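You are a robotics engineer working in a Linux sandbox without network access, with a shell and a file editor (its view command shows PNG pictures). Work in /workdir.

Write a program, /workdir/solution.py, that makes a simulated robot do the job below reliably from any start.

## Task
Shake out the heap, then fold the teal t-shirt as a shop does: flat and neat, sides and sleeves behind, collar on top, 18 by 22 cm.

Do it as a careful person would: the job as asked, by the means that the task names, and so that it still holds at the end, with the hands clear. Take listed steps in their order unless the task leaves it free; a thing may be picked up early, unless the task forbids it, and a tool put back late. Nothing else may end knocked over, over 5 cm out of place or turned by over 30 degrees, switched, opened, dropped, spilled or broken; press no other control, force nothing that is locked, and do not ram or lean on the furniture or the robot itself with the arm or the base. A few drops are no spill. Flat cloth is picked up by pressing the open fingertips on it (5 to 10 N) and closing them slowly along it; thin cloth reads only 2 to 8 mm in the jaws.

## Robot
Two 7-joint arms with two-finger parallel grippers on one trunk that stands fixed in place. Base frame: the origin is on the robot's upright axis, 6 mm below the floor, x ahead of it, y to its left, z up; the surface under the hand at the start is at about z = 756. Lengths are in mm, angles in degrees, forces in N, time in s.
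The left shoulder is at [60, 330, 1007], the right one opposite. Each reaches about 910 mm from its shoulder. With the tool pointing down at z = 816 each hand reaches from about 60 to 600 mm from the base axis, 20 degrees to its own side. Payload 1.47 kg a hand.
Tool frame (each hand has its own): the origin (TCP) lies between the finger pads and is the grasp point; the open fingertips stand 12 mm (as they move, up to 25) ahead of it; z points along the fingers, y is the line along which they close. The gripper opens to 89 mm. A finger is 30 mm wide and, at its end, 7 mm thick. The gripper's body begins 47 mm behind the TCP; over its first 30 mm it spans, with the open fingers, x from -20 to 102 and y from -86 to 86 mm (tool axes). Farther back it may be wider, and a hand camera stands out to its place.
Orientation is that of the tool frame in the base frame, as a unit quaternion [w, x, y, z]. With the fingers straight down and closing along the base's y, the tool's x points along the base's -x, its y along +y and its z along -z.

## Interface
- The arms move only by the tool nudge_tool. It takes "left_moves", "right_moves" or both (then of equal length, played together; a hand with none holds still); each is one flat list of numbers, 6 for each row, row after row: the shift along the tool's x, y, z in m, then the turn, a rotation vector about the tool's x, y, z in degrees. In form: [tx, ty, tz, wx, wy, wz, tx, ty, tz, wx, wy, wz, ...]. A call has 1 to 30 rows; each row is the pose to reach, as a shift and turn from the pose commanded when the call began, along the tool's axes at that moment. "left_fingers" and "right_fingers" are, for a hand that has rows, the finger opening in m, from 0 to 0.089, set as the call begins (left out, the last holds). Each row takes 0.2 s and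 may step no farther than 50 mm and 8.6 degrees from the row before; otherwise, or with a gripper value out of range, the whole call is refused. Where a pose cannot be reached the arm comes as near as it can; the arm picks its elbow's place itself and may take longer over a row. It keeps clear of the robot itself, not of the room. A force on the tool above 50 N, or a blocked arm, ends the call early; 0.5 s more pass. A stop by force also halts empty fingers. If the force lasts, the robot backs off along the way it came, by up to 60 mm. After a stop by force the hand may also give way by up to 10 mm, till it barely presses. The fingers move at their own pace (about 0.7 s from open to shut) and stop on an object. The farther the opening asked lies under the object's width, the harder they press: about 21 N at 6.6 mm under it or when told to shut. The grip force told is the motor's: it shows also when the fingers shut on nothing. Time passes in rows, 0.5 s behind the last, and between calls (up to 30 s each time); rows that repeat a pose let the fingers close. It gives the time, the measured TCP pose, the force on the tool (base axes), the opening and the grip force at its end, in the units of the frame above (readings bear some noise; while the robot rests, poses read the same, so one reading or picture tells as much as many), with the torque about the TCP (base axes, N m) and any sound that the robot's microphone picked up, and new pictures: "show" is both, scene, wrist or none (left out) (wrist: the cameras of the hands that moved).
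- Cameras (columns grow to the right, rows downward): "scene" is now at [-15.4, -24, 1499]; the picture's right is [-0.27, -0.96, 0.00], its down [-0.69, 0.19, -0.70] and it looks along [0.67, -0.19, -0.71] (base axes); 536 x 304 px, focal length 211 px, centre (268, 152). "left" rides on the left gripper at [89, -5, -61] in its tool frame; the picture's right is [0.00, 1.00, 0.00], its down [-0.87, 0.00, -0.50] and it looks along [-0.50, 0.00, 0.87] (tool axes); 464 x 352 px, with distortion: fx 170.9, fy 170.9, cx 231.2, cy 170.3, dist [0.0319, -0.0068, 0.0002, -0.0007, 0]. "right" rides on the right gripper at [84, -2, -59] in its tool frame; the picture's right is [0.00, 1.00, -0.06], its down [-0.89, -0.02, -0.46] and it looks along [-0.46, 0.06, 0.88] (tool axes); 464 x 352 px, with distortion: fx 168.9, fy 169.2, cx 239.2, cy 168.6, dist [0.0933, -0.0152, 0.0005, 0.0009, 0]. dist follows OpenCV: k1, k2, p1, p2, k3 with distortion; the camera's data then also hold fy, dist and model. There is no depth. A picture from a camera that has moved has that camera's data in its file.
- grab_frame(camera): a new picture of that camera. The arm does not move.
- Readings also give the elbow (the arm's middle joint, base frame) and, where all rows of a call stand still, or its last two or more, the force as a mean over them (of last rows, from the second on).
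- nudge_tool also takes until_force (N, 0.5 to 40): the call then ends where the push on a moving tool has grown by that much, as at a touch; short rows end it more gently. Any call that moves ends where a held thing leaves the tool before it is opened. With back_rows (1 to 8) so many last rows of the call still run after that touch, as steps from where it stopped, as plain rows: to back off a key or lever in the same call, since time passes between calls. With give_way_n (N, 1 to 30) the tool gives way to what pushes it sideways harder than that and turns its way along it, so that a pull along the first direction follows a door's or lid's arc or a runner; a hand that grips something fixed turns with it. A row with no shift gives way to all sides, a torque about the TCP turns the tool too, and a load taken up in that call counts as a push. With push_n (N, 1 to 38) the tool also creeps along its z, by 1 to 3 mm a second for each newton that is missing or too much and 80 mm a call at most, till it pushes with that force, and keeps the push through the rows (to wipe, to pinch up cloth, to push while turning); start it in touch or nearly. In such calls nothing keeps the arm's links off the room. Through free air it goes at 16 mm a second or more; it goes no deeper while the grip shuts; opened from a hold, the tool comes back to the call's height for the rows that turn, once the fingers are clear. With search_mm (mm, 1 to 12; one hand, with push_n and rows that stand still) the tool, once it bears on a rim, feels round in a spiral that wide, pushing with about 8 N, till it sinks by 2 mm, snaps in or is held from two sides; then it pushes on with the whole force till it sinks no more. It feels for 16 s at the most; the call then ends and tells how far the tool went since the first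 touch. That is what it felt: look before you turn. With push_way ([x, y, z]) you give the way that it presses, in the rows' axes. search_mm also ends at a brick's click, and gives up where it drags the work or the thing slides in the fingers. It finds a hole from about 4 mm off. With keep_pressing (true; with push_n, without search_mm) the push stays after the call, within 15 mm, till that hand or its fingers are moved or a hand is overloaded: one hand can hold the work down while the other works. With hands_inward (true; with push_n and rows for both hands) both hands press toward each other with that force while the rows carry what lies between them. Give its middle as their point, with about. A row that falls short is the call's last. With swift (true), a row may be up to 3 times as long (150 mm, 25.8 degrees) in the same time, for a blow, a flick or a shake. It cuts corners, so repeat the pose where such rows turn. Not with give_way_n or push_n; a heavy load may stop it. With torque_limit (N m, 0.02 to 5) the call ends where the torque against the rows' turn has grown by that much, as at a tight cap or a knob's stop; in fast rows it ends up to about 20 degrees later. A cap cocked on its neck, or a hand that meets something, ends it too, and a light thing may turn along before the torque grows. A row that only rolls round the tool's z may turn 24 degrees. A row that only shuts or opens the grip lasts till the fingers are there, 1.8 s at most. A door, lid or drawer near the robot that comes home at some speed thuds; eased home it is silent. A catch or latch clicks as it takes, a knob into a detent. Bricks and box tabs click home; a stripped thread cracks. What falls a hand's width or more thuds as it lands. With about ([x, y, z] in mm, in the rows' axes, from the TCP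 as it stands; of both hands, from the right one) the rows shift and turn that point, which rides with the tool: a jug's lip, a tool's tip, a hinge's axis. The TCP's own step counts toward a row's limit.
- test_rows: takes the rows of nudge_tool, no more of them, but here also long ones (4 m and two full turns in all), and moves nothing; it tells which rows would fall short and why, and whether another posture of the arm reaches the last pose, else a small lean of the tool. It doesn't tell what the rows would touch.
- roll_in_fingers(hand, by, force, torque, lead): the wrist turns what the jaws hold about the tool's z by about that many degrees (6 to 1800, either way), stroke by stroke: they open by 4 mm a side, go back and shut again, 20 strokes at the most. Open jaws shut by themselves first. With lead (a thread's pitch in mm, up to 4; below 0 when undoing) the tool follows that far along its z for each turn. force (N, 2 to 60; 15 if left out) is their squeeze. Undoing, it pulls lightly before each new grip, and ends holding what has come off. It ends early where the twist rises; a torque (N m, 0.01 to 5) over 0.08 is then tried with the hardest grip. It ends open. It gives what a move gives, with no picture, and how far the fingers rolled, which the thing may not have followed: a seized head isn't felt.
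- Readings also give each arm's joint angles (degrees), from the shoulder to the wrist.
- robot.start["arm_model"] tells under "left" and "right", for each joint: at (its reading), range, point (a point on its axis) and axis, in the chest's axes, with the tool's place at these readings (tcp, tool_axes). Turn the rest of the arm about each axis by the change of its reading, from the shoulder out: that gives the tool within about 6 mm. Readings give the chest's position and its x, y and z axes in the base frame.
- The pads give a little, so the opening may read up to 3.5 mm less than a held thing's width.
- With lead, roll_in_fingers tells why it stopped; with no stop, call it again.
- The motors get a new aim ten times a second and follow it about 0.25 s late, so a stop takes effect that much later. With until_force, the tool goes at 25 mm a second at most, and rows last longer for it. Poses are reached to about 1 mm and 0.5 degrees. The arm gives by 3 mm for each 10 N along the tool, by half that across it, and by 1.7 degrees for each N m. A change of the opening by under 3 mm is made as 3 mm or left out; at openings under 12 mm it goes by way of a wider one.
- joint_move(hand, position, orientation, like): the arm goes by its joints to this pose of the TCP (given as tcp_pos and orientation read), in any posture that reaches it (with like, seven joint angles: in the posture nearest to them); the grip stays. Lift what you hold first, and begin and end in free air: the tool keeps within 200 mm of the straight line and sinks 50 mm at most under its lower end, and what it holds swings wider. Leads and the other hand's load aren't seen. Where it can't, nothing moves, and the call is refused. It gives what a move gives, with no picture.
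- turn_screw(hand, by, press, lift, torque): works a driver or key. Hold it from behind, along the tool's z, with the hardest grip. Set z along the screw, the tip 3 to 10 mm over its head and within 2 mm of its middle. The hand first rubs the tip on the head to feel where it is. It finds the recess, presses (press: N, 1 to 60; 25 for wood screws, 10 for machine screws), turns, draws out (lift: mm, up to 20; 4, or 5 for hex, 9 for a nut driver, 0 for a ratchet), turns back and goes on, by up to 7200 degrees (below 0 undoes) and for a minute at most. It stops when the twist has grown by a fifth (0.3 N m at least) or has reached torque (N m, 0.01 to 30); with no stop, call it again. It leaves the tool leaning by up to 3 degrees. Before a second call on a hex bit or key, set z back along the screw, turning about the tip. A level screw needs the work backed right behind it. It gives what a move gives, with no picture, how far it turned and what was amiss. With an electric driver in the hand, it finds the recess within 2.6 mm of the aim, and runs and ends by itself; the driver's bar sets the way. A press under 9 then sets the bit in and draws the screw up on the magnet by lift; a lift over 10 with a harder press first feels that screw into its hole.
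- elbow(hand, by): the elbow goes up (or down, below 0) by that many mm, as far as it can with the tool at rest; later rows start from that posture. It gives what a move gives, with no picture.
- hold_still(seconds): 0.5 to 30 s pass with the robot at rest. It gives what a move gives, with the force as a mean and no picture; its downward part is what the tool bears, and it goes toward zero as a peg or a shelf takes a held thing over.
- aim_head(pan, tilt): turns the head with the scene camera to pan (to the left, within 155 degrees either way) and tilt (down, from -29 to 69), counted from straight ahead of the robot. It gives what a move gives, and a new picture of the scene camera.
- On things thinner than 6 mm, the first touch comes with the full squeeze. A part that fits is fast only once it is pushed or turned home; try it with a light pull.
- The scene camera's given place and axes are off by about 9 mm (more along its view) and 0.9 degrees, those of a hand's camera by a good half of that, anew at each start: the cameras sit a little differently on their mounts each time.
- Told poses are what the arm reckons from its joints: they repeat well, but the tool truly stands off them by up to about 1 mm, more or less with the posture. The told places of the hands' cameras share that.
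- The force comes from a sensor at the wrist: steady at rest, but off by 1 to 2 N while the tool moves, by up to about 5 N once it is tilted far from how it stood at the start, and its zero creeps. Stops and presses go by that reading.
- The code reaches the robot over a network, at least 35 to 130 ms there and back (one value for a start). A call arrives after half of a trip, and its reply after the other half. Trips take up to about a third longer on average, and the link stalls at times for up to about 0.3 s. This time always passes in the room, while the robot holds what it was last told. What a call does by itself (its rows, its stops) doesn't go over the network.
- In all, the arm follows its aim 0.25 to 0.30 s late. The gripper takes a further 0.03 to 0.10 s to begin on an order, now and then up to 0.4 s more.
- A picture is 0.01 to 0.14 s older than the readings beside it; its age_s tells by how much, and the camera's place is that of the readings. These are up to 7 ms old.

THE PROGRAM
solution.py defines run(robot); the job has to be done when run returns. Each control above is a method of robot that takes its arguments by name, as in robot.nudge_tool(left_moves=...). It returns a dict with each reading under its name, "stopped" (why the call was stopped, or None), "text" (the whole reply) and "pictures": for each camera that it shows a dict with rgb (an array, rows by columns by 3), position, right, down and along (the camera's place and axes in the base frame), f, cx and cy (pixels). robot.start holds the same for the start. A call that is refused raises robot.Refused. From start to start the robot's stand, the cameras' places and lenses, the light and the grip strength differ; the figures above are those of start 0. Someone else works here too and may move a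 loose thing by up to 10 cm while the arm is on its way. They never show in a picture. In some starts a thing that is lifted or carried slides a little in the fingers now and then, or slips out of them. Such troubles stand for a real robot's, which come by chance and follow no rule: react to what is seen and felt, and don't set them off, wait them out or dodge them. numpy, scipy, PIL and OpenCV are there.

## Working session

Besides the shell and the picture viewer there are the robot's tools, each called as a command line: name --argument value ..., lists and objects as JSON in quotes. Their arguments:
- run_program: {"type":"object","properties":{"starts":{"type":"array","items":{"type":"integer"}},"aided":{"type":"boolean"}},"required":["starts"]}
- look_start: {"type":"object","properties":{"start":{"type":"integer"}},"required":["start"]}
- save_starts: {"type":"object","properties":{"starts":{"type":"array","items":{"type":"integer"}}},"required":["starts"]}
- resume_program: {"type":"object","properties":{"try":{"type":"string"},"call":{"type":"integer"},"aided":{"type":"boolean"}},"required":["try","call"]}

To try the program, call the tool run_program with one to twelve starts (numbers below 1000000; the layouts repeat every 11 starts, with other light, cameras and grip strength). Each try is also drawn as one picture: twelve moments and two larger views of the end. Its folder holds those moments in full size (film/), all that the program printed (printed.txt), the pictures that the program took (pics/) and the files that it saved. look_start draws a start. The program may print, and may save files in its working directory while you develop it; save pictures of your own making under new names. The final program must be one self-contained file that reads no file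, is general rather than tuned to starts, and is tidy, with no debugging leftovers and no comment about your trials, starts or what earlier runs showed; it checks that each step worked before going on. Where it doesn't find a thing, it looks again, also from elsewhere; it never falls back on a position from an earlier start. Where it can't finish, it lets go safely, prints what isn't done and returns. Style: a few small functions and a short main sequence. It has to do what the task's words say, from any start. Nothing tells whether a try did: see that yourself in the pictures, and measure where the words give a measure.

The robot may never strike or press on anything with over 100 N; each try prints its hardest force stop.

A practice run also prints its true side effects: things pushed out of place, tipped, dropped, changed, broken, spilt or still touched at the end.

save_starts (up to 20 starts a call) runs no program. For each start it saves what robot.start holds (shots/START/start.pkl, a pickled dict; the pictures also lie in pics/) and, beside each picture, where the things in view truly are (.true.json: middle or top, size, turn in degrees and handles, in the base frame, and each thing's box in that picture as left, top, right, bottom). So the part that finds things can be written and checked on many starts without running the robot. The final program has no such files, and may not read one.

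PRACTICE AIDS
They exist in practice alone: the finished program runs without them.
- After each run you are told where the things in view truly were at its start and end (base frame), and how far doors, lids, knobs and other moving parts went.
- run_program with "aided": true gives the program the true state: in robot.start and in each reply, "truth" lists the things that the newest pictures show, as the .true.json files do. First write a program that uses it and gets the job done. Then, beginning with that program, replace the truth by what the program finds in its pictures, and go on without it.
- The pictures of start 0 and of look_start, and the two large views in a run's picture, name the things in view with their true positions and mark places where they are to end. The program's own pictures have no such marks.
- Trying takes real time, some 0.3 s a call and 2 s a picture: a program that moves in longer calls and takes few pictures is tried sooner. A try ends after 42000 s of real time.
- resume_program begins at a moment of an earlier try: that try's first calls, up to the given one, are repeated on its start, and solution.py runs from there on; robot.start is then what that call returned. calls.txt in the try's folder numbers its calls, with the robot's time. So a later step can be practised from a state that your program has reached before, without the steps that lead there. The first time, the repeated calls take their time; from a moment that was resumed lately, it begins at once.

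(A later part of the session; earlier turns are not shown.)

View /workdir/runs/031_start98/film.png

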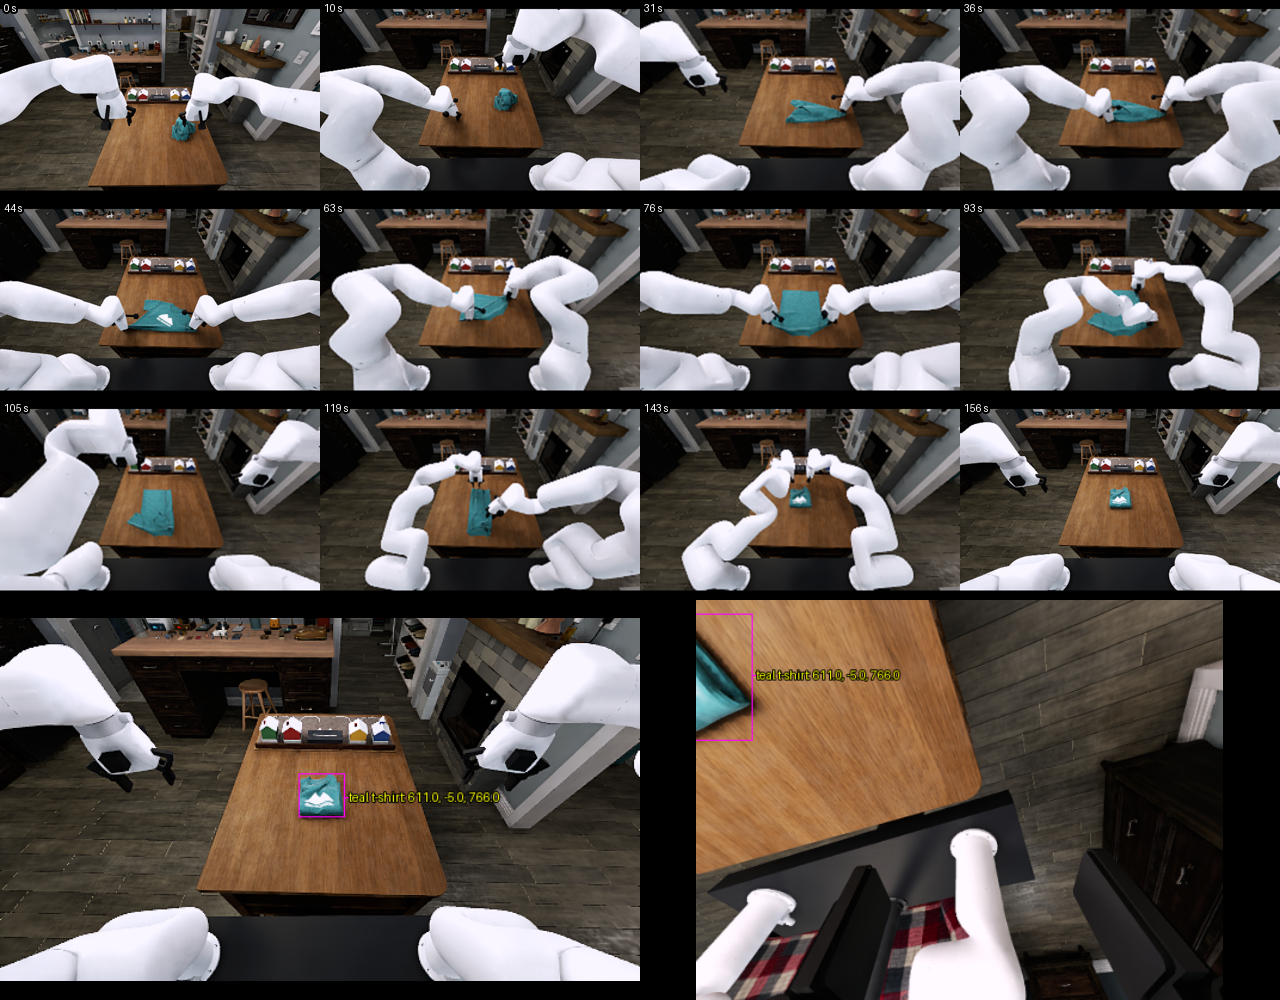

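```bash
cd /workdir && sed -n 1,420p solution.py
```

```text
"""Shakes out a crumpled t-shirt, spreads it face down and folds it as a shop does.

Lengths are in mm and angles in degrees, in the robot's base frame.
"""
import itertools
from contextlib import suppress

import cv2
import numpy as np
from scipy import ndimage, optimize
from scipy.spatial.transform import Rotation

HANDS = ("left", "right")
SIDE = {"left": 1.0, "right": -1.0}
OTHER = {"left": "right", "right": "left"}
SHOULDER = {hand: np.array([60.0, 330.0 * SIDE[hand], 1007.0]) for hand in HANDS}
OPEN = 89.0
ROUGH_TABLE_Z = 756.0


def unit(v):
    return np.asarray(v, float) / (np.linalg.norm(v) + 1e-12)


def bearing(v):
    return float(np.degrees(np.arctan2(v[1], v[0])))


def toward(angle):
    return np.array([np.cos(np.radians(angle)), np.sin(np.radians(angle))])


def wrap(angle, period=360.0):
    return (angle + period / 2) % period - period / 2


def turned(points, angle):
    c, s = np.cos(np.radians(angle)), np.sin(np.radians(angle))
    return np.stack([c * points[..., 0] - s * points[..., 1], s * points[..., 0] + c * points[..., 1]], -1)


# ---------------------------------------------------------------- arms
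# A pose is x, y, z of the shut fingertips, the heading of the hand's camera side, and the fingers' lean toward x and y.

FINGERTIPS = np.array([0.0, 0.0, 24.0])


class Failed(Exception):
    """A step didn't work."""


def azimuth(hand, xy):
    return bearing(np.asarray(xy[:2]) - SHOULDER[hand][:2])


def leaning(lean):
    return Rotation.from_rotvec([lean[1], -lean[0], 0.0], degrees=True)


def rotation(pose):
    return leaning(pose[4:]) * Rotation.from_euler("xz", [180.0, pose[3]], degrees=True)


def tip_depth(width, lean=0.0):
    """How far the fingers reach below a pose's point when they are opened this wide."""
    return np.dot([np.interp(width, [30, 60, 75, 89], [0.3, -3, -6.5, -12]), 15], toward(lean))


def lowest(pose, width):
    """How far any part of the hand reaches below this pose's point."""
    corners = [(x, y * side, z) for side in (1, -1) for x, y, z in (
        (15, width / 2 + 7, 0), (-15, width / 2 + 7, 0), (20, 55 + width / 3, -71), (-20, 55 + width / 3, -71),
        (105, 25, -71))]
    return -rotation(pose).apply(corners)[:, 2].min()


def wrist(hand, pose):
    return pose[:3] + leaning(pose[4:]).apply([*-76 * toward(azimuth(hand, pose)), 271])


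def leaned_out(hand, pose, by):
    return pose + np.r_[0, 0, 0, 0, by * toward(azimuth(hand, pose))]


def place(hand, xy, z, heading=None, lean=(0.0, 0.0)):
    """The pose at this point, leaning out or in till the wrist is neither too far from the shoulder nor too near."""
    pose = np.array([xy[0], xy[1], z, azimuth(hand, xy) if heading is None else heading, *lean], float)
    for by in sorted(range(-60, 80, 2), key=abs):
        arm = wrist(hand, leaned_out(hand, pose, by)) - SHOULDER[hand]
        if np.linalg.norm(arm) < 632 and arm[:2] @ toward(azimuth(hand, xy)) > 175:
            break
    return leaned_out(hand, pose, by)


HAND_BALLS = np.array([[0, 0, -24, 28], [0, 35, -79, 42], [0, -35, -79, 42], [90, 0, -89, 36], [45, 0, -124, 30],
                       [0, 0, -129, 55], [0, 0, -179, 48], [0, 0, -224, 48], [0, 0, -271, 52]], float)


def arm_balls(hand, pose):
    """Centres and radii of balls that stand for the hand and its arm, with the elbow up."""
    joint = wrist(hand, pose)
    way, span = unit(joint - SHOULDER[hand]), min(np.linalg.norm(joint - SHOULDER[hand]), 645)
    part = (span ** 2 + 297 ** 2 - 351 ** 2) / (2 * span)
    elbow = SHOULDER[hand] + part * way + np.sqrt(max(297 ** 2 - part ** 2, 0)) * unit([0, 0, 1] - way[2] * way)
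    links = np.vstack([np.linspace(joint, elbow, 7), np.linspace(elbow, SHOULDER[hand], 5)[1:]])
    return (np.vstack([pose[:3] + rotation(pose).apply(HAND_BALLS[:, :3]), links]),
            np.r_[HAND_BALLS[:, 3], np.full(len(links), 60.0)])


def clearance(poses):
    (a, ra), (b, rb) = (arm_balls(hand, poses[hand]) for hand in HANDS)
    return (np.linalg.norm(a[:, None] - b, axis=-1) - ra[:, None] - rb).min()


def apart(poses, free=HANDS, gap=20.0):
    """These two poses, with the free hands leaned toward their own shoulders till the arms are clear."""
    choices = itertools.product(*[range(0, 56, 5) if hand in free else [0] for hand in HANDS])
    tried = []
    for leans in sorted(choices, key=np.linalg.norm):
        leaned = {hand: leaned_out(hand, poses[hand], by) for hand, by in zip(HANDS, leans)}
        tried.append({hand: place(hand, pose, pose[2], pose[3], pose[4:]) for hand, pose in leaned.items()})
        if clearance(tried[-1]) >= gap:
            return tried[-1]
    return max(tried, key=clearance)


USUAL_JOINTS = np.array([12.0, -31.0, -19.0, 110.0, -10.0, 86.0, 10.0])


def parked(hand):
    return place(hand, [380, 410 * SIDE[hand]], 1066)


class Arms:
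    """Moves both hands through absolute poses and keeps their newest readings."""

    def __init__(self, robot):
        self.robot, self.state = robot, robot.start

    def call(self, name, **arguments):
        try:
            self.state = getattr(self.robot, name)(**arguments)
        except self.robot.Refused as refusal:
            raise Failed(f"{name} was refused: {refusal}") from None

    def tcp(self, hand):
        return np.array(self.state[hand + "_tcp_pos"], float)

    def position(self, hand):
        return self.tcp(hand) + self.tool(hand).apply(FINGERTIPS)

    def tool(self, hand):
        return Rotation.from_quat(np.roll(self.state[hand + "_orientation"], -1))

    def width(self, hand):
        return self.state[hand + "_width"]

    def pose(self, hand):
        x, _, z = self.tool(hand).as_matrix().T
        lean = np.degrees(np.arccos(np.clip(-z[2], -1, 1))) * unit(z[:2])
        about = azimuth(hand, self.position(hand)) + SIDE[hand] * self.state[hand + "_joint angles"][6]
        heading = about + wrap(bearing(leaning(-lean).apply(x)) - about)
        return np.array([*self.position(hand), heading, *lean])

    def raised(self, hand, by):
        pose = self.pose(hand)
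        return place(hand, pose, pose[2] + by, pose[3], pose[4:])

    def rows(self, hand, path):
        start, back = self.tcp(hand), self.tool(hand).inv()
        rows = [[*back.apply(pose[:3] - rotation(pose).apply(FINGERTIPS) - start) / 1000,
                 *(back * rotation(pose)).as_rotvec(degrees=True)] for pose in path]
        return np.round(rows, 5).ravel().tolist()

    def paths(self, stations, hands, step):
        """Each hand's poses, row by row, from where it is through the stations."""
        paths = {hand: [self.pose(hand)] for hand in hands}
        turn = 8.0 if step <= 45 else min(step / 4.5, 24.0)
        for station in stations:
            legs = {hand: station.get(hand, path[-1]) - path[-1] for hand, path in paths.items()}
            count = max(max(np.linalg.norm(leg[:3]) / step, np.linalg.norm(leg[3:]) / turn) for leg in legs.values())
            count = max(1, int(np.ceil(count)))
            for hand, leg in legs.items():
                paths[hand] += list(paths[hand][-1] + leg * np.arange(1, count + 1)[:, None] / count)
        return paths

    def check_clear(self, paths):
        now = {hand: self.pose(hand) for hand in HANDS}
        gaps = [clearance({**now, **dict(zip(paths, poses))}) for poses in zip(*paths.values())]
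        if min(gaps) < min(5, gaps[0] - 3):
            raise Failed("the arms would come too near each other")

    def move(self, *stations, step=110.0, fingers=None, **options):
        """Takes the hands through the stations, each a dict of poses, at `step` mm a row at most."""
        fingers = fingers or {}
        paths = self.paths(stations, [hand for hand in HANDS if any(hand in s for s in (*stations, fingers))], step)
        self.check_clear(paths)
        options.update({hand + "_fingers": width / 1000 for hand, width in fingers.items()})
        if step > 45:
            options["swift"] = True
        for first in range(1, max(map(len, paths.values())), 30):
            moves = {hand + "_moves": self.rows(hand, path[first:first + 30]) for hand, path in paths.items()}
            self.call("nudge_tool", **moves, **options)
            if self.state["stopped"] and "until_force" in options:
                return
            if self.state["stopped"]:
                raise Failed("a move was stopped: " + self.state["stopped"])
        for hand, path in paths.items():
            if np.linalg.norm(self.position(hand) - path[-1][:3]) > 35:
                raise Failed(f"the {hand} arm fell short")

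    def tangled(self, hand):
        """Whether a raised arm has drifted far from its usual posture."""
        return np.any(np.abs(self.state[hand + "_joint angles"] - USUAL_JOINTS) > [60, 80, 70, 60, 60, 90, 120])

    def untangle(self, hand):
        pose = parked(hand)
        self.call("joint_move", hand=hand, position=(pose[:3] - rotation(pose).apply(FINGERTIPS)).tolist(),
                  orientation=np.roll(rotation(pose).as_quat(), 1).tolist(), like=USUAL_JOINTS.tolist())

    def grip(self, widths, **options):
        self.call("nudge_tool", **{hand + "_moves": [0.0] * 6 for hand in widths},
                  **{hand + "_fingers": width / 1000 for hand, width in widths.items()}, **options)

    def holds(self, hand):
        return 0.8 < self.width(hand) < 30

    def check_hold(self, *hands):
        for hand in hands:
            if not self.holds(hand):
                raise Failed(f"the {hand} hand has lost the cloth")

    def view(self, camera):
        picture = self.robot.grab_frame(camera=camera)["pictures"][camera]
        return self.as_view(camera, picture)

    def as_view(self, camera, picture):
        if camera == "scene":
            return View(picture)
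        return View(picture, camera, self.tcp(camera), self.tool(camera).as_matrix(), self.width(camera))


# ---------------------------------------------------------------- pictures

CELL = 2.0
ORIGIN = np.array([120.0, -560.0])
GRID = ORIGIN + CELL * np.stack(np.mgrid[:470, :560], -1)


def at_height(xy, z):
    return np.concatenate([xy, np.full_like(xy[..., :1], z)], -1)


class View:
    """A picture with its camera; for a hand's camera also the fingers that hide a part of it."""

    def __init__(self, picture, hand=None, tcp=None, tool=None, width=OPEN):
        self.picture, self.hand, self.tcp, self.tool, self.width = picture, hand, tcp, tool, width

    def camera(self, mount):
        """The camera's place and axes, corrected by a shift and turn of its mount."""
        axes = np.column_stack([self.picture[k] for k in ("right", "down", "along")])
        turn = Rotation.from_rotvec(mount[3:], degrees=True).as_matrix()
        return self.picture["position"] + axes @ mount[:3], axes @ turn

    def sample(self, points, mount):
        """The colours at a grid of points, and which of them are in sight."""
        pic = self.picture
        eye, axes = self.camera(mount)
        rays = (points - eye) @ axes
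        x, y = (rays[..., k] / np.maximum(rays[..., 2], 1.0) for k in (0, 1))
        k1, k2, p1, p2, k3 = pic["dist"] if pic.get("dist") is not None else np.zeros(5)
        r2 = np.minimum(x * x + y * y, 3.0)
        gain = 1 + k1 * r2 + k2 * r2 ** 2 + k3 * r2 ** 3
        u = pic["cx"] + pic["f"] * (x * gain + 2 * p1 * x * y + p2 * (r2 + 2 * x * x))
        v = pic["cy"] + pic.get("fy", pic["f"]) * (y * gain + p1 * (r2 + 2 * y * y) + 2 * p2 * x * y)
        rows, columns = pic["rgb"].shape[:2]
        seen = (r2 < 3) & (u > 1) & (u < columns - 2) & (v > 1) & (v < rows - 2)
        if self.hand:
            start, way = (eye - self.tcp) @ self.tool, (points - eye) @ self.tool
            cross = start + way * (20 - start[2]) / np.maximum(way[..., 2:], 1.0)
            seen &= (cross[..., 0] > 24) | (np.abs(cross[..., 1]) < self.width / 2 - 10)
        rgb = cv2.remap(pic["rgb"].astype(np.float32), u.astype(np.float32), v.astype(np.float32), cv2.INTER_LINEAR)
        return rgb, seen

    def drift(self, xy, z, mount):
        """How a point of the table's picture moves for each mm and degree by which the mount is changed."""
        eye, axes = self.camera(mount)
        ray, columns = (np.r_[xy, z] - eye) @ axes, []
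        for change in np.eye(6):
            eye, axes = self.camera(mount + 0.1 * change)
            way = axes @ ray
            columns.append((eye[:2] + way[:2] * (z - eye[2]) / way[2] - xy) / 0.1)
        return np.column_stack(columns)


def tealness(rgb):
    cool = (rgb[..., 1] + rgb[..., 2]) / 2
    return (cool - rgb[..., 0]) / (cool + rgb[..., 0] + 20)


def bright_patches(rgb):
    """Where a picture is much brighter than the teal cloth in it, in every colour."""
    teal = tealness(rgb) > 0.15
    if not teal.any():
        return teal
    return (tealness(rgb) < 0.1) & (rgb > np.minimum(np.median(rgb[teal], axis=0) * [1.6, 1.05, 1.05], 215)).all(-1)


def biggest(mask):
    labels, count = ndimage.label(mask)
    return labels == 1 + np.argmax(np.bincount(labels.ravel())[1:]) if count else mask


class Table:
    """The free part of the table's top: a rectangle found as the stretch of one colour ahead of the robot."""

    def __init__(self, views):
        self.z = ROUGH_TABLE_Z
        colours, weights = 0.0, 1e-6
        for view in views:
            rgb, seen = view.sample(at_height(GRID, self.z), np.zeros(6))
            seen &= ~ndimage.binary_dilation(tealness(rgb) > 0.12, iterations=6)
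            logs = np.log(rgb + 10)
            logs -= np.median(logs[seen & (np.linalg.norm(GRID - [500, 0], axis=-1) < 220)], axis=0)
            colours, weights = colours + logs * seen[..., None], weights + seen[..., None]
        colours = colours / weights
        brightness = colours.mean(-1)
        strange = np.minimum(np.abs(brightness) / 0.8 + np.abs(colours[..., 0] - colours[..., 2]) / 0.3, 1.5)
        found = [self.edges(strange, angle) for angle in np.arange(-15.0, 15.1, 1.0)]
        _, self.angle, self.near, self.far, self.right, self.left = max(found)

    @staticmethod
    def edges(strange, angle):
        along, across = np.arange(130.0, 1050.0, CELL), np.arange(-540.0, 540.0, CELL)
        cells = (turned(np.stack(np.meshgrid(along, across, indexing="ij"), -1), angle) - ORIGIN) / CELL
        image = ndimage.map_coordinates(strange, np.moveaxis(cells, -1, 0), order=1, mode="nearest")
        ahead = ndimage.gaussian_filter1d(image[:, np.abs(across) < 230].mean(1), 2, order=1)
        beside = ndimage.gaussian_filter1d(image[np.abs(along - 560) < 220].mean(0), 2, order=1)
        steps = [(-ahead * (along < 450), along), (ahead * (along > 650), along),
                 (-beside * (across < -150), across), (beside * (across > 150), across)]
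        return (sum(step.max() for step, _ in steps), angle, *(at[np.argmax(step)] for step, at in steps))

    def margin(self, xy):
        """How far inside the free top these points lie."""
        along, across = np.moveaxis(turned(np.asarray(xy, float), -self.angle), -1, 0)
        return np.minimum.reduce([along - self.near, self.far - along, across - self.right, self.left - across])

    def spot(self, depth, aside=0.0):
        """The point this far in from the near edge, and this far to the left of the middle."""
        return turned(np.array([self.near + depth, (self.left + self.right) / 2 + aside]), self.angle)

    def ahead(self, depth, aside=0.0):
        """The point this far in from the near edge, and this far to the left of the robot's own middle."""
        return np.array([self.near / toward(self.angle)[0] + depth, aside])


def grain(rgb, coarsest):
    """The fine detail of a picture."""
    logs = np.log(rgb.mean(-1) + 10)
    return cv2.GaussianBlur(logs, (0, 0), 0.8) - cv2.GaussianBlur(logs, (0, 0), coarsest)


def grain_shifts(first, second, half=22, reach=12):
    """Matches patches of wood grain between two pictures of the table: place, shift and its weight."""
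    for i, j in itertools.product(range(40, GRID.shape[0] - 40, 30), range(40, GRID.shape[1] - 40, 30)):
        patch, area = (image[i - r:i + r, j - r:j + r] for image, r in ((first, half), (second, half + reach)))
        if np.isnan(patch).any() or np.isnan(area).any():
            continue
        score = cv2.matchTemplate(area, patch, cv2.TM_CCOEFF_NORMED)
        a, b = np.unravel_index(np.argmax(score), score.shape)
        if score[a, b] < 0.4 or min(a, b) == 0 or max(a, b) == 2 * reach:
            continue
        s = score[a - 1:a + 2, b - 1:b + 2].astype(float)
        twist = (s[0, 2] + s[2, 0] - s[0, 0] - s[2, 2]) / 4
        bend = np.array([[2 * s[1, 1] - s[0, 1] - s[2, 1], twist], [twist, 2 * s[1, 1] - s[1, 0] - s[1, 2]]])
        if np.linalg.eigvalsh(bend)[0] > 0.002:
            fine = np.linalg.solve(bend, [(s[2, 1] - s[0, 1]) / 2, (s[1, 2] - s[1, 0]) / 2])
            yield GRID[i, j], CELL * (np.array([a, b]) - reach + fine), np.linalg.cholesky(bend).T


def fit_mounts(views, table):
    """The corrections to both hand cameras under which their pictures of the table agree."""
    mounts, spread = np.zeros((2, 6)), np.tile([5, 5, 5, 0.5, 0.5, 0.5], 2)
    for _ in range(2):
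        grains, rows, wanted = [], [], []
        for view in views:
            rgb, seen = view.sample(at_height(GRID, table.z), mounts[HANDS.index(view.hand)])
            seen &= (table.margin(GRID) > 15) & ~ndimage.binary_dilation(tealness(rgb) > 0.05, iterations=15)
            grains.append(np.where(seen, grain(rgb, 5), np.nan).astype(np.float32))
        for a, b in itertools.combinations(range(len(views)), 2):
            for xy, shift, weight in grain_shifts(grains[a], grains[b]):
                row = np.zeros((2, 2, 6))
                for view, sign in ((views[a], 1), (views[b], -1)):
                    k = HANDS.index(view.hand)
                    row[:, k] += sign * view.drift(xy, table.z, mounts[k])
                rows += list(weight @ row.reshape(2, 12))
                wanted += list(weight @ shift)
        if len(rows) < 60:
            break
        rows, wanted, change = np.array(rows), np.array(wanted), np.zeros(12)
        for tolerance in (4, 2, 1, 0.5, 0.3, 0.2, 0.2):
            trust = 3 / np.hypot(1, (rows @ change - wanted) / tolerance)
            change = np.linalg.lstsq(np.vstack([rows * trust[:, None], np.diag(1 / spread)]),
                                     np.r_[wanted * trust, -mounts.ravel() / spread], rcond=None)[0]
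        mounts += change.reshape(2, 6)
    return dict(zip(HANDS, mounts))


# ---------------------------------------------------------------- the shirt's outline
# Pattern coordinates in mm: along the shirt from its middle toward the collar, and across it.

HALF_OUTLINE = np.array([[201, 0], [204, 30], [214, 53], [204, 63], [168, 137], [95, 249], [15, 197],
                         [30, 157], [-218, 157], [-218, 0]], float)
COLLAR_TIP, SLEEVE_TIP, HEM_CORNER = HALF_OUTLINE[[2, 5, 8]]
OUTLINE = np.vstack([HALF_OUTLINE, HALF_OUTLINE[-2:0:-1] * [1, -1]])


def resample(loop, count):
    loop = np.vstack([loop, loop[:1]])
```

View /workdir/dev/m_s91.png

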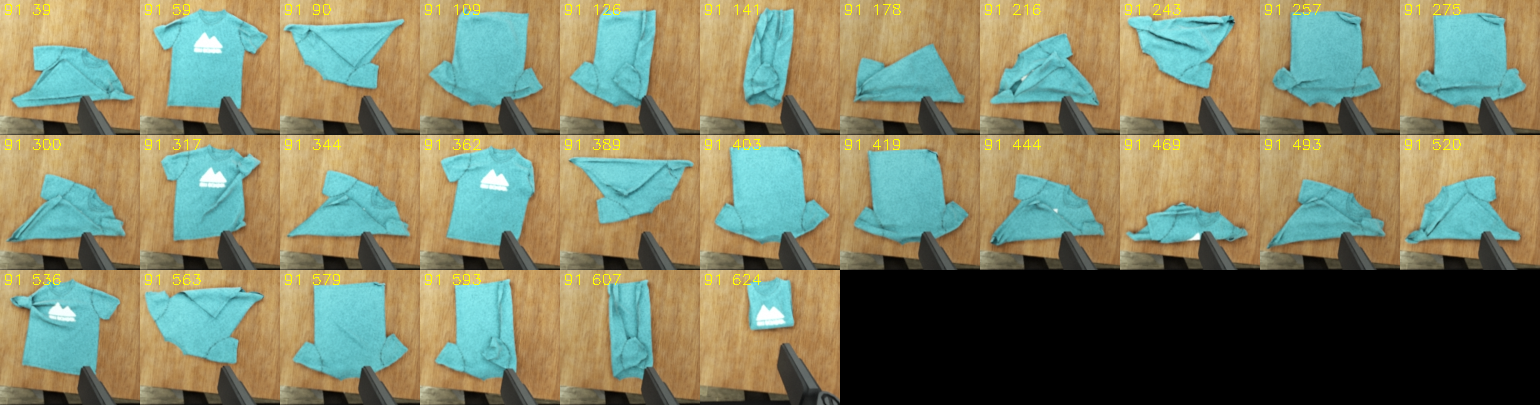

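```bash
cd /workdir && sed -n 420,800p solution.py
```

```text
    loop = np.vstack([loop, loop[:1]])
    run = np.r_[0, np.cumsum(np.linalg.norm(np.diff(loop, axis=0), axis=1))]
    at = np.linspace(0, run[-1], count, endpoint=False)
    return np.column_stack([np.interp(at, run, loop[:, k]) for k in (0, 1)])


class Region:
    """A mask on a grid of CELL mm that tells how far points lie outside it (below 0: inside)."""

    def __init__(self, mask, origin=ORIGIN):
        self.mask, self.origin = mask, np.asarray(origin, float)
        self.points = self.origin + CELL * np.argwhere(mask)
        out, inside = ndimage.distance_transform_edt(~mask), ndimage.distance_transform_edt(mask)
        self.field = CELL * np.where(mask, 0.5 - inside, out - 0.5)

    def outside(self, points):
        cells = np.moveaxis((np.asarray(points) - self.origin) / CELL, -1, 0)
        distances = ndimage.map_coordinates(self.field, cells.reshape(2, -1), order=1, mode="nearest")
        return distances.reshape(cells.shape[1:])

    def tip(self, near, way, radius=45.0):
        """The point near this one that sticks out farthest in this direction."""
        around = self.points[np.linalg.norm(self.points - near, axis=1) < radius]
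        if not len(around):
            raise Failed("the cloth isn't where it was expected")
        return around[np.argsort(around @ way)[-5:]].mean(0)

    def reach(self, start, way, lane=30.0):
        """How far the cloth goes on from this point in this direction, as a mean over a lane."""
        along, across = turned(self.points - start, -bearing(way)).T
        share = np.clip(along / CELL + 0.5, 0, 1) * np.clip((lane / 2 - np.abs(across)) / CELL + 0.5, 0, 1)
        return share.sum() * CELL ** 2 / lane

    def corner(self, point, radius=45.0):
        """Which way the cloth points at this spot of its rim, and how sharply (0: straight, 1: a spike)."""
        around = self.points[np.linalg.norm(self.points - point, axis=1) < radius]
        return unit(point - around.mean(0)), 1 - 2 * len(around) * CELL ** 2 / (np.pi * radius ** 2)

    def rim(self, count):
        loops, _ = cv2.findContours(self.mask.astype(np.uint8), cv2.RETR_EXTERNAL, cv2.CHAIN_APPROX_NONE)
        return resample(self.origin + CELL * max(loops, key=len)[:, 0, ::-1], count)


def pattern_region():
    mask = np.zeros((400, 400), np.uint8)
    cv2.fillPoly(mask, [np.round((OUTLINE[:, ::-1] + 399) / CELL * 16).astype(np.int32)], 1, shift=4)
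    return Region(mask > 0, (-400, -400))


PATTERN = pattern_region()
PATTERN_RIM = resample(OUTLINE, 120)
NO_CREASE = 1000.0
CREASE_TAKES = 12.0


class Lie:
    """How the shirt lies: its middle, the collar's bearing, its size, and one crease in the pattern."""

    def __init__(self, x, y, axis, size=1.0, crease_at=NO_CREASE, crease_way=0.0):
        self.middle, self.axis, self.size = np.array([x, y]), axis, size
        self.crease_at, self.normal = crease_at, toward(crease_way)

    def beyond(self, points):
        return points @ self.normal - self.crease_at

    def mirrored(self, points):
        return points - (2 * self.beyond(points) - CREASE_TAKES)[..., None] * self.normal

    def folded(self, points):
        return np.where(self.beyond(points)[..., None] > 0, self.mirrored(points), points)

    def on_table(self, points):
        return self.middle + self.size * turned(self.folded(np.asarray(points, float)), self.axis)

    def in_pattern(self, points):
        return turned(points - self.middle, -self.axis) / self.size

    def outside(self, points):
        layers = np.minimum(PATTERN.outside(points), PATTERN.outside(self.mirrored(points)))
        return np.maximum(layers, self.beyond(points))

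    def misfit(self, cloth, rim):
        return np.r_[self.outside(self.in_pattern(rim)), np.maximum(cloth.outside(self.on_table(PATTERN_RIM)), 0)]

    def locate(self, cloth, point):
        """Where this point of the pattern lies, going by the edge beside it; None if it's covered or astray."""
        other = self.mirrored(point)
        covered = PATTERN.outside(other) < 12 and (near_sleeve(point) or not near_sleeve(other))
        if covered or abs(self.beyond(point)) < 25:
            return None
        beside = np.linalg.norm(PATTERN_RIM - point, axis=1) < 50
        edge = self.on_table(PATTERN_RIM[beside & (self.beyond(PATTERN_RIM) * np.sign(self.beyond(point)) > 25)])
        fit = optimize.least_squares(lambda shift: np.r_[cloth.outside(edge + shift), 0.3 * shift], [1.0, 1.0])
        if np.linalg.norm(fit.x) > 35 or np.abs(fit.fun).mean() > 7:
            return None
        return self.on_table(point) + fit.x


def near_sleeve(points):
    return (np.abs(points[..., 1]) > 135) & (points[..., 0] > -45)


def refined(cloth, guess, sleeves=1.0):
    """The lie near this guess that fits the cloth's outline best, with this weight on the sleeves."""
    rim = cloth.rim(120)
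    weights = np.where(near_sleeve(np.vstack([Lie(*guess).in_pattern(rim), PATTERN_RIM])), sleeves, 1.0)
    bounds = np.array([[-np.inf] * 6, [np.inf] * 6])
    bounds[:, 3] = 0.9, 1.1
    fit = optimize.least_squares(lambda p: np.r_[weights * Lie(*p).misfit(cloth, rim), 300 * (p[3] - 1)], guess,
                                 bounds=bounds, loss="soft_l1", f_scale=3, max_nfev=20, x_scale=[5, 5, 1, 0.02, 5, 1])
    lie = Lie(*fit.x)
    lie.values, lie.error, lie.worst = fit.x, np.abs(fit.fun).sum() / len(rim), np.abs(fit.fun[:-1]).max()
    return lie


def fit_lie(cloth, creases):
    """The lie that fits the cloth's outline best, given some (place, way) that a crease may have."""
    axes, centre, guesses = np.arange(0.0, 360.0, 10.0), cloth.points.mean(0), []
    spun = turned(cloth.rim(40)[None] - centre, -axes[:, None])
    grid = np.stack(np.mgrid[-400:400:16.0, -400:400:16.0], -1).reshape(-1, 2)
    for crease in creases:
        lie = Lie(0, 0, 0, 1, *crease)
        middle = grid[lie.outside(grid) < 0].mean(0)
        errors = np.minimum(np.abs(lie.outside(spun + middle)), 40).mean(1)
        guesses += [(errors[k], [*(centre - turned(middle, axes[k])), axes[k], 1.0, *crease])
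                    for k in np.argsort(errors)[:4]]
    return min((refined(cloth, guess) for _, guess in sorted(guesses)[:20]), key=lambda lie: lie.error)


FLAT = [(NO_CREASE, 0.0)]
ONE_CREASE = [(at, way) for at in range(0, 200, 25) for way in range(0, 360, 10)]


# ---------------------------------------------------------------- looking and gripping at the table

class Bench:
    """The arms at the table: measures the table and the cameras, then finds and grips the cloth."""

    def __init__(self, robot):
        self.arms = arms = Arms(robot)
        self.mounts = {camera: np.zeros(6) for camera in (*HANDS, None)}
        self.picked = []
        views = [arms.as_view(hand, robot.start["pictures"][hand]) for hand in HANDS]
        arms.move({hand: place(hand, [450, 210 * SIDE[hand]], 956, -90 * SIDE[hand]) for hand in HANDS})
        views += [arms.view(hand) for hand in HANDS]
        arms.move(self.lookouts([500, 0], ROUGH_TABLE_Z + 388))
        views += [arms.view(hand) for hand in HANDS]
        self.table = Table(views)
        self.table.z = self.feel_height(self.cloth_in(views[-2:]))
        self.mounts.update(fit_mounts(views, self.table))
        arms.call("aim_head", pan=0, tilt=50)

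    @staticmethod
    def lookouts(xy, z):
        return {hand: place(hand, [xy[0] - 20, xy[1] + 150 * SIDE[hand]], z, 0, (22, 0)) for hand in HANDS}

    def feel_height(self, cloth):
        spots = {hand: self.table.spot(200, 220 * SIDE[hand]) for hand in HANDS}
        hand = max(HANDS, key=lambda h: cloth.outside(spots[h]) if cloth else 0)
        self.arms.move({hand: place(hand, spots[hand], ROUGH_TABLE_Z + 26)})
        self.arms.move({hand: place(hand, spots[hand], ROUGH_TABLE_Z - 49)}, step=45, until_force=3)
        if not self.arms.state["stopped"]:
            raise Failed("the table wasn't felt")
        return self.arms.position(hand)[2] - tip_depth(OPEN)

    def cloth_in(self, views, height=4.0):
        """The part of the table that all these views show as cloth, or None."""
        cloth, teal, white, known = (np.full(GRID.shape[:2], value) for value in (True, False, False, False))
        top = self.table.margin(GRID)
        for view in views:
            rgb, seen = view.sample(at_height(GRID, self.table.z + height), self.mounts[view.hand])
            surely = seen & (tealness(rgb) > 0.14) & (top > -40)
            fringe = ndimage.binary_dilation(surely, iterations=2) & (tealness(rgb) > 0.04)
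            printed = bright_patches(rgb) & seen & (top > 0) & ndimage.binary_closing(surely | ~seen, iterations=25)
            cloth &= ndimage.binary_fill_holes(ndimage.binary_closing(fringe | printed, iterations=2)) | ~seen
            teal, white, known = teal | surely, white | printed, known | seen
        mask = biggest(ndimage.binary_opening(cloth & known, iterations=1))
        if (mask & teal).sum() * CELL ** 2 < 1500:
            return None
        region = Region(mask)
        region.views = list(views)
        region.whole = known[ndimage.binary_dilation(mask, iterations=3)].all()
        region.print_area = (white & (region.field < -6)).sum() * CELL ** 2
        return region

    def way_up(self):
        """Stations that take the hands up from the table, and then each to its own side."""
        height = {hand: max(self.table.z + 146, self.arms.position(hand)[2]) for hand in HANDS}
        lifted = apart({hand: self.arms.raised(hand, height[hand] - self.arms.position(hand)[2]) for hand in HANDS})
        return lifted, {hand: place(hand, [x, SIDE[hand] * max(SIDE[hand] * y, 200)], z, heading)
                        for hand, (x, y, z, heading, _, _) in lifted.items()}

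    def look_down(self, xy, height=388.0):
        """Lifts the empty hands to either side of this point, and gives their views."""
        arms = self.arms
        with suppress(Failed):
            arms.move(*self.way_up(), self.lookouts(xy, self.table.z + height), fingers=dict.fromkeys(HANDS, OPEN))
        views = [arms.view(hand) for hand in HANDS]
        for hand in filter(arms.tangled, HANDS):
            arms.untangle(hand)
        return views

    def survey(self, about=None):
        """Finds the cloth from above, looking from further places till it is wholly seen."""
        views, table = [], self.table
        for xy in (table.ahead(270) if about is None else about, table.spot(400, -120), table.spot(400, 120),
                   table.spot(170, 120), table.spot(170, -120)):
            views += self.look_down(xy)
            cloth = self.cloth_in(views)
            if cloth and cloth.whole:
                break
        if not cloth:
            raise Failed("the shirt isn't to be seen on the table")
        return cloth

    def thickness(self, cloth):
        """How high the cloth stands, by the heights at which views from far and near agree; in doubt the lower."""
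        views = cloth.views + self.look_down(cloth.points.mean(0) + [30, 0], 240)
        (x0, y0), (x1, y1) = cloth.points.min(0) - 15, cloth.points.max(0) + 15
        grid, heights, agreement = np.stack(np.mgrid[x0:x1:1.25, y0:y1:1.25], -1), np.arange(0, 90, 1.5), []
        for height in heights:
            details = []
            for view in views:
                rgb, seen = view.sample(at_height(grid, self.table.z + height), self.mounts[view.hand])
                detail = grain(rgb, 3)
                details.append(seen * detail / np.sqrt(cv2.GaussianBlur(detail ** 2, (0, 0), 4) + 1e-6))
            alike = sum(a * b for a, b in itertools.combinations(details, 2))
            agreement.append(cv2.GaussianBlur(alike, (0, 0), 7) * (1 - height / 150))
        inside = cloth.outside(grid) < -8
        return np.percentile(ndimage.grey_opening(heights[np.argmax(agreement, 0)] * inside, size=9)[inside], 98)

    def touching(self, hand, xy, heading, width):
        """The pose in which both opened fingertips just about touch cloth on the table, at this heading or near it."""
        choices = itertools.product(range(-75, 76, 15), range(-45, 46, 5))
        for turn, lean in sorted(choices, key=lambda choice: 2 * abs(choice[0]) + abs(choice[1])):
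            pose = place(hand, xy, self.table.z, heading + turn, lean * toward(heading + turn))
            if abs(pose[4:] @ toward(pose[3] + 90)) < 3 and abs(pose[3] - azimuth(hand, xy)) < 160:
                break
        pose[2] = self.table.z + tip_depth(width, np.linalg.norm(pose[4:])) + 3
        return pose

    def set_down(self, poses, width, *first):
        """Sets the opened fingertips down at these poses from above, after passing any other stations."""
        high = {hand: place(hand, pose, pose[2] + 130, pose[3]) for hand, pose in poses.items()}
        self.arms.move(*first, high, just_above(poses), poses, fingers=dict.fromkeys(poses, width))

    def pinch(self, hand, pose, width, outward, least=1.5):
        """Shuts the fingertips where they were set down, while they press; tells how much deeper they had to bite."""
        arms = self.arms
        for deeper in (0, 8, 18):
            if deeper:
                bite = {hand: pose - np.r_[deeper * outward, 0, 0, 0, 0]}
                arms.move(just_above(bite), bite)
            arms.grip({hand: 0}, push_n=6)
            if arms.holds(hand) and (arms.width(hand) > least or deeper > 10):
                return deeper
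            with suppress(Failed):
                arms.move({hand: arms.raised(hand, 35)})
            arms.grip({hand: width})
        raise Failed(f"the {hand} hand caught no cloth")

    def plan_pinches(self, grips, width, targets, gap):
        """The easiest way to take two grips: the first hand, whose is which, their poses, and the first's aside."""
        plans = []
        for order in itertools.permutations(range(2)):
            options = [[self.touching(hand, grips[k][0], heading, width) for heading in jaw_headings(hand, *grips[k])]
                       for hand, k in zip(HANDS, order)]
            for pair in itertools.product(*options):
                poses = dict(zip(HANDS, pair))
                cost = awkwardness(poses)
                if len(targets):
                    cost += awkwardness(apart({hand: place(hand, targets[k], poses[hand][2], poses[hand][3])
                                               for hand, k in zip(HANDS, order)}, gap=gap), gap)
                for first in HANDS:
                    aside = apart(poses, free=[first], gap=gap)
                    plans.append((cost + awkwardness(aside, gap), first, order, poses, aside[first]))
        return min(plans, key=lambda plan: plan[0])[1:]

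    def pinch_two(self, grips, width, targets=(), gap=40.0, least=1.5, together=False):
        """Pinches the rim at two (point, way out); tells for each hand which it took, and how much deeper.

        The hand that is in the other's way goes first and leans aside. With `together`, and room for it, both are
        set down at once and shut by turns, so that neither pulls the cloth askew.
        """
        first, order, poses, aside = self.plan_pinches(grips, width, targets, gap)
        second, which = OTHER[first], dict(zip(HANDS, order))
        ways = {hand: grips[k][1] for hand, k in which.items()}
        together = together and clearance(poses) >= gap
        if together:
            self.set_down(poses, width)
            for hand, part in ((second, 0.76), (first, 0.53), (second, 0.3)):
                self.arms.grip({hand: part * width}, push_n=6)
        else:
            self.set_down({first: poses[first]}, width, {second: parked(second)})
        deeper = {first: self.pinch(first, poses[first], width, ways[first], least)}
        if not together:
            aside[:3] = self.arms.position(first)
            aside[2] = max(aside[2], self.table.z + lowest(aside, 0) + 3)
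            self.set_down({second: poses[second]}, width, {first: aside})
        deeper[second] = self.pinch(second, poses[second], width, ways[second], least)
        return which, deeper

    def let_go(self, *hands, width=40.0):
        """Opens the hands and draws them back along their fingers."""
        arms = self.arms
        arms.grip(dict.fromkeys(hands, width))
        arms.move({hand: arms.pose(hand) - np.r_[arms.tool(hand).apply([0, 0, 45]), 0, 0, 0] for hand in hands})


def just_above(poses):
    return {hand: place(hand, pose, pose[2] + 35, pose[3], pose[4:]) for hand, pose in poses.items()}


def awkwardness(poses, gap=-np.inf):
    """A cost for two poses: leaning hands, twisted wrists, long reaches, and arms nearer each other than the gap."""
    cost = 10 * max(0, gap - clearance(poses))
    for hand, pose in poses.items():
        twist = abs(pose[3] - azimuth(hand, pose))
        reach = np.linalg.norm(pose[:2] - SHOULDER[hand][:2])
        cost += np.linalg.norm(pose[4:]) + twist / 20 + 10 * max(0, twist - 160) + reach / 20
    return cost


def jaw_headings(hand, xy, closing):
    """The headings within the wrist's range at which the fingers close along this direction, the easiest first."""
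    out = azimuth(hand, xy)
    turns = sorted(wrap(bearing(closing) + np.array([90, -90]) - out), key=abs)
    return [out + turn for turn in turns if abs(turn) < 155]


# ---------------------------------------------------------------- shaking out and spreading

MIRROR = np.array([1.0, -1.0])
DIAGONAL = np.linalg.norm(SLEEVE_TIP - HEM_CORNER * MIRROR)
SHOULDER_GRIPS = np.array([[130, 174], [141, 157], [153, 138], [171, 100]], float)
PRINT_SHOWS = 180.0


def best_corner(cloth, merit):
    """The spot of the cloth's rim that has most merit, sharp corners counting extra."""
    rim = cloth.rim(200)
    return rim[np.argmax(merit(rim) + 80 * np.array([cloth.corner(point)[1] for point in rim]))]


def pinch_corner(bench, hand, rough, merit, meanwhile=None):
    """Looks closely from above a corner that is roughly known, and pinches its very tip."""
    arms, z = bench.arms, bench.table.z
    heading = azimuth(hand, rough)
    lookout = place(hand, rough - 50 * toward(heading), z + 206, heading)
    arms.move(meanwhile or {}, {hand: lookout}, fingers={hand: OPEN})
    view = arms.view(hand)
    cloth = bench.cloth_in([view], 6)
    if not cloth or cloth.outside(rough) > 50:
        raise Failed("the corner isn't where it was seen")
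    tip = best_corner(cloth, lambda rim: merit(rim) - 5 * np.maximum(np.linalg.norm(rim - rough, axis=1) - 45, 0))
    way, _ = cloth.corner(tip)
    spot = tip - 15 * way
    if bench.table.margin(spot) < 25:
        raise Failed("the corner is too near the table's edge")
    pose = bench.touching(hand, spot, jaw_headings(hand, spot, turned(way, 90))[0], 50)
    bench.set_down({hand: pose}, 50)
    bench.pinch(hand, pose, 50, way)


def pick_up(bench, cloth):
    """Takes the cloth by a sharp corner that is easy to reach and wasn't taken lately; tells with which hand."""
    centre, lately = cloth.points.mean(0), bench.picked[-2:]

    def merit(rim):
        reach = np.min([np.linalg.norm(rim - SHOULDER[hand][:2], axis=1) for hand in HANDS], axis=0)
        return (0.2 * np.linalg.norm(rim - centre, axis=1) - np.maximum(reach - 680, 0)
                - 3 * np.maximum(60 - bench.table.margin(rim), 0)
                - sum(60 * np.exp(-(np.linalg.norm(rim - spot, axis=1) / 120) ** 2) for spot in lately))

    rough = best_corner(cloth, merit)
    bench.picked.append(rough)
    hand = "left" if rough[1] > 0 else "right"
    pinch_corner(bench, hand, rough, merit, {OTHER[hand]: parked(OTHER[hand])})
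    return hand
```

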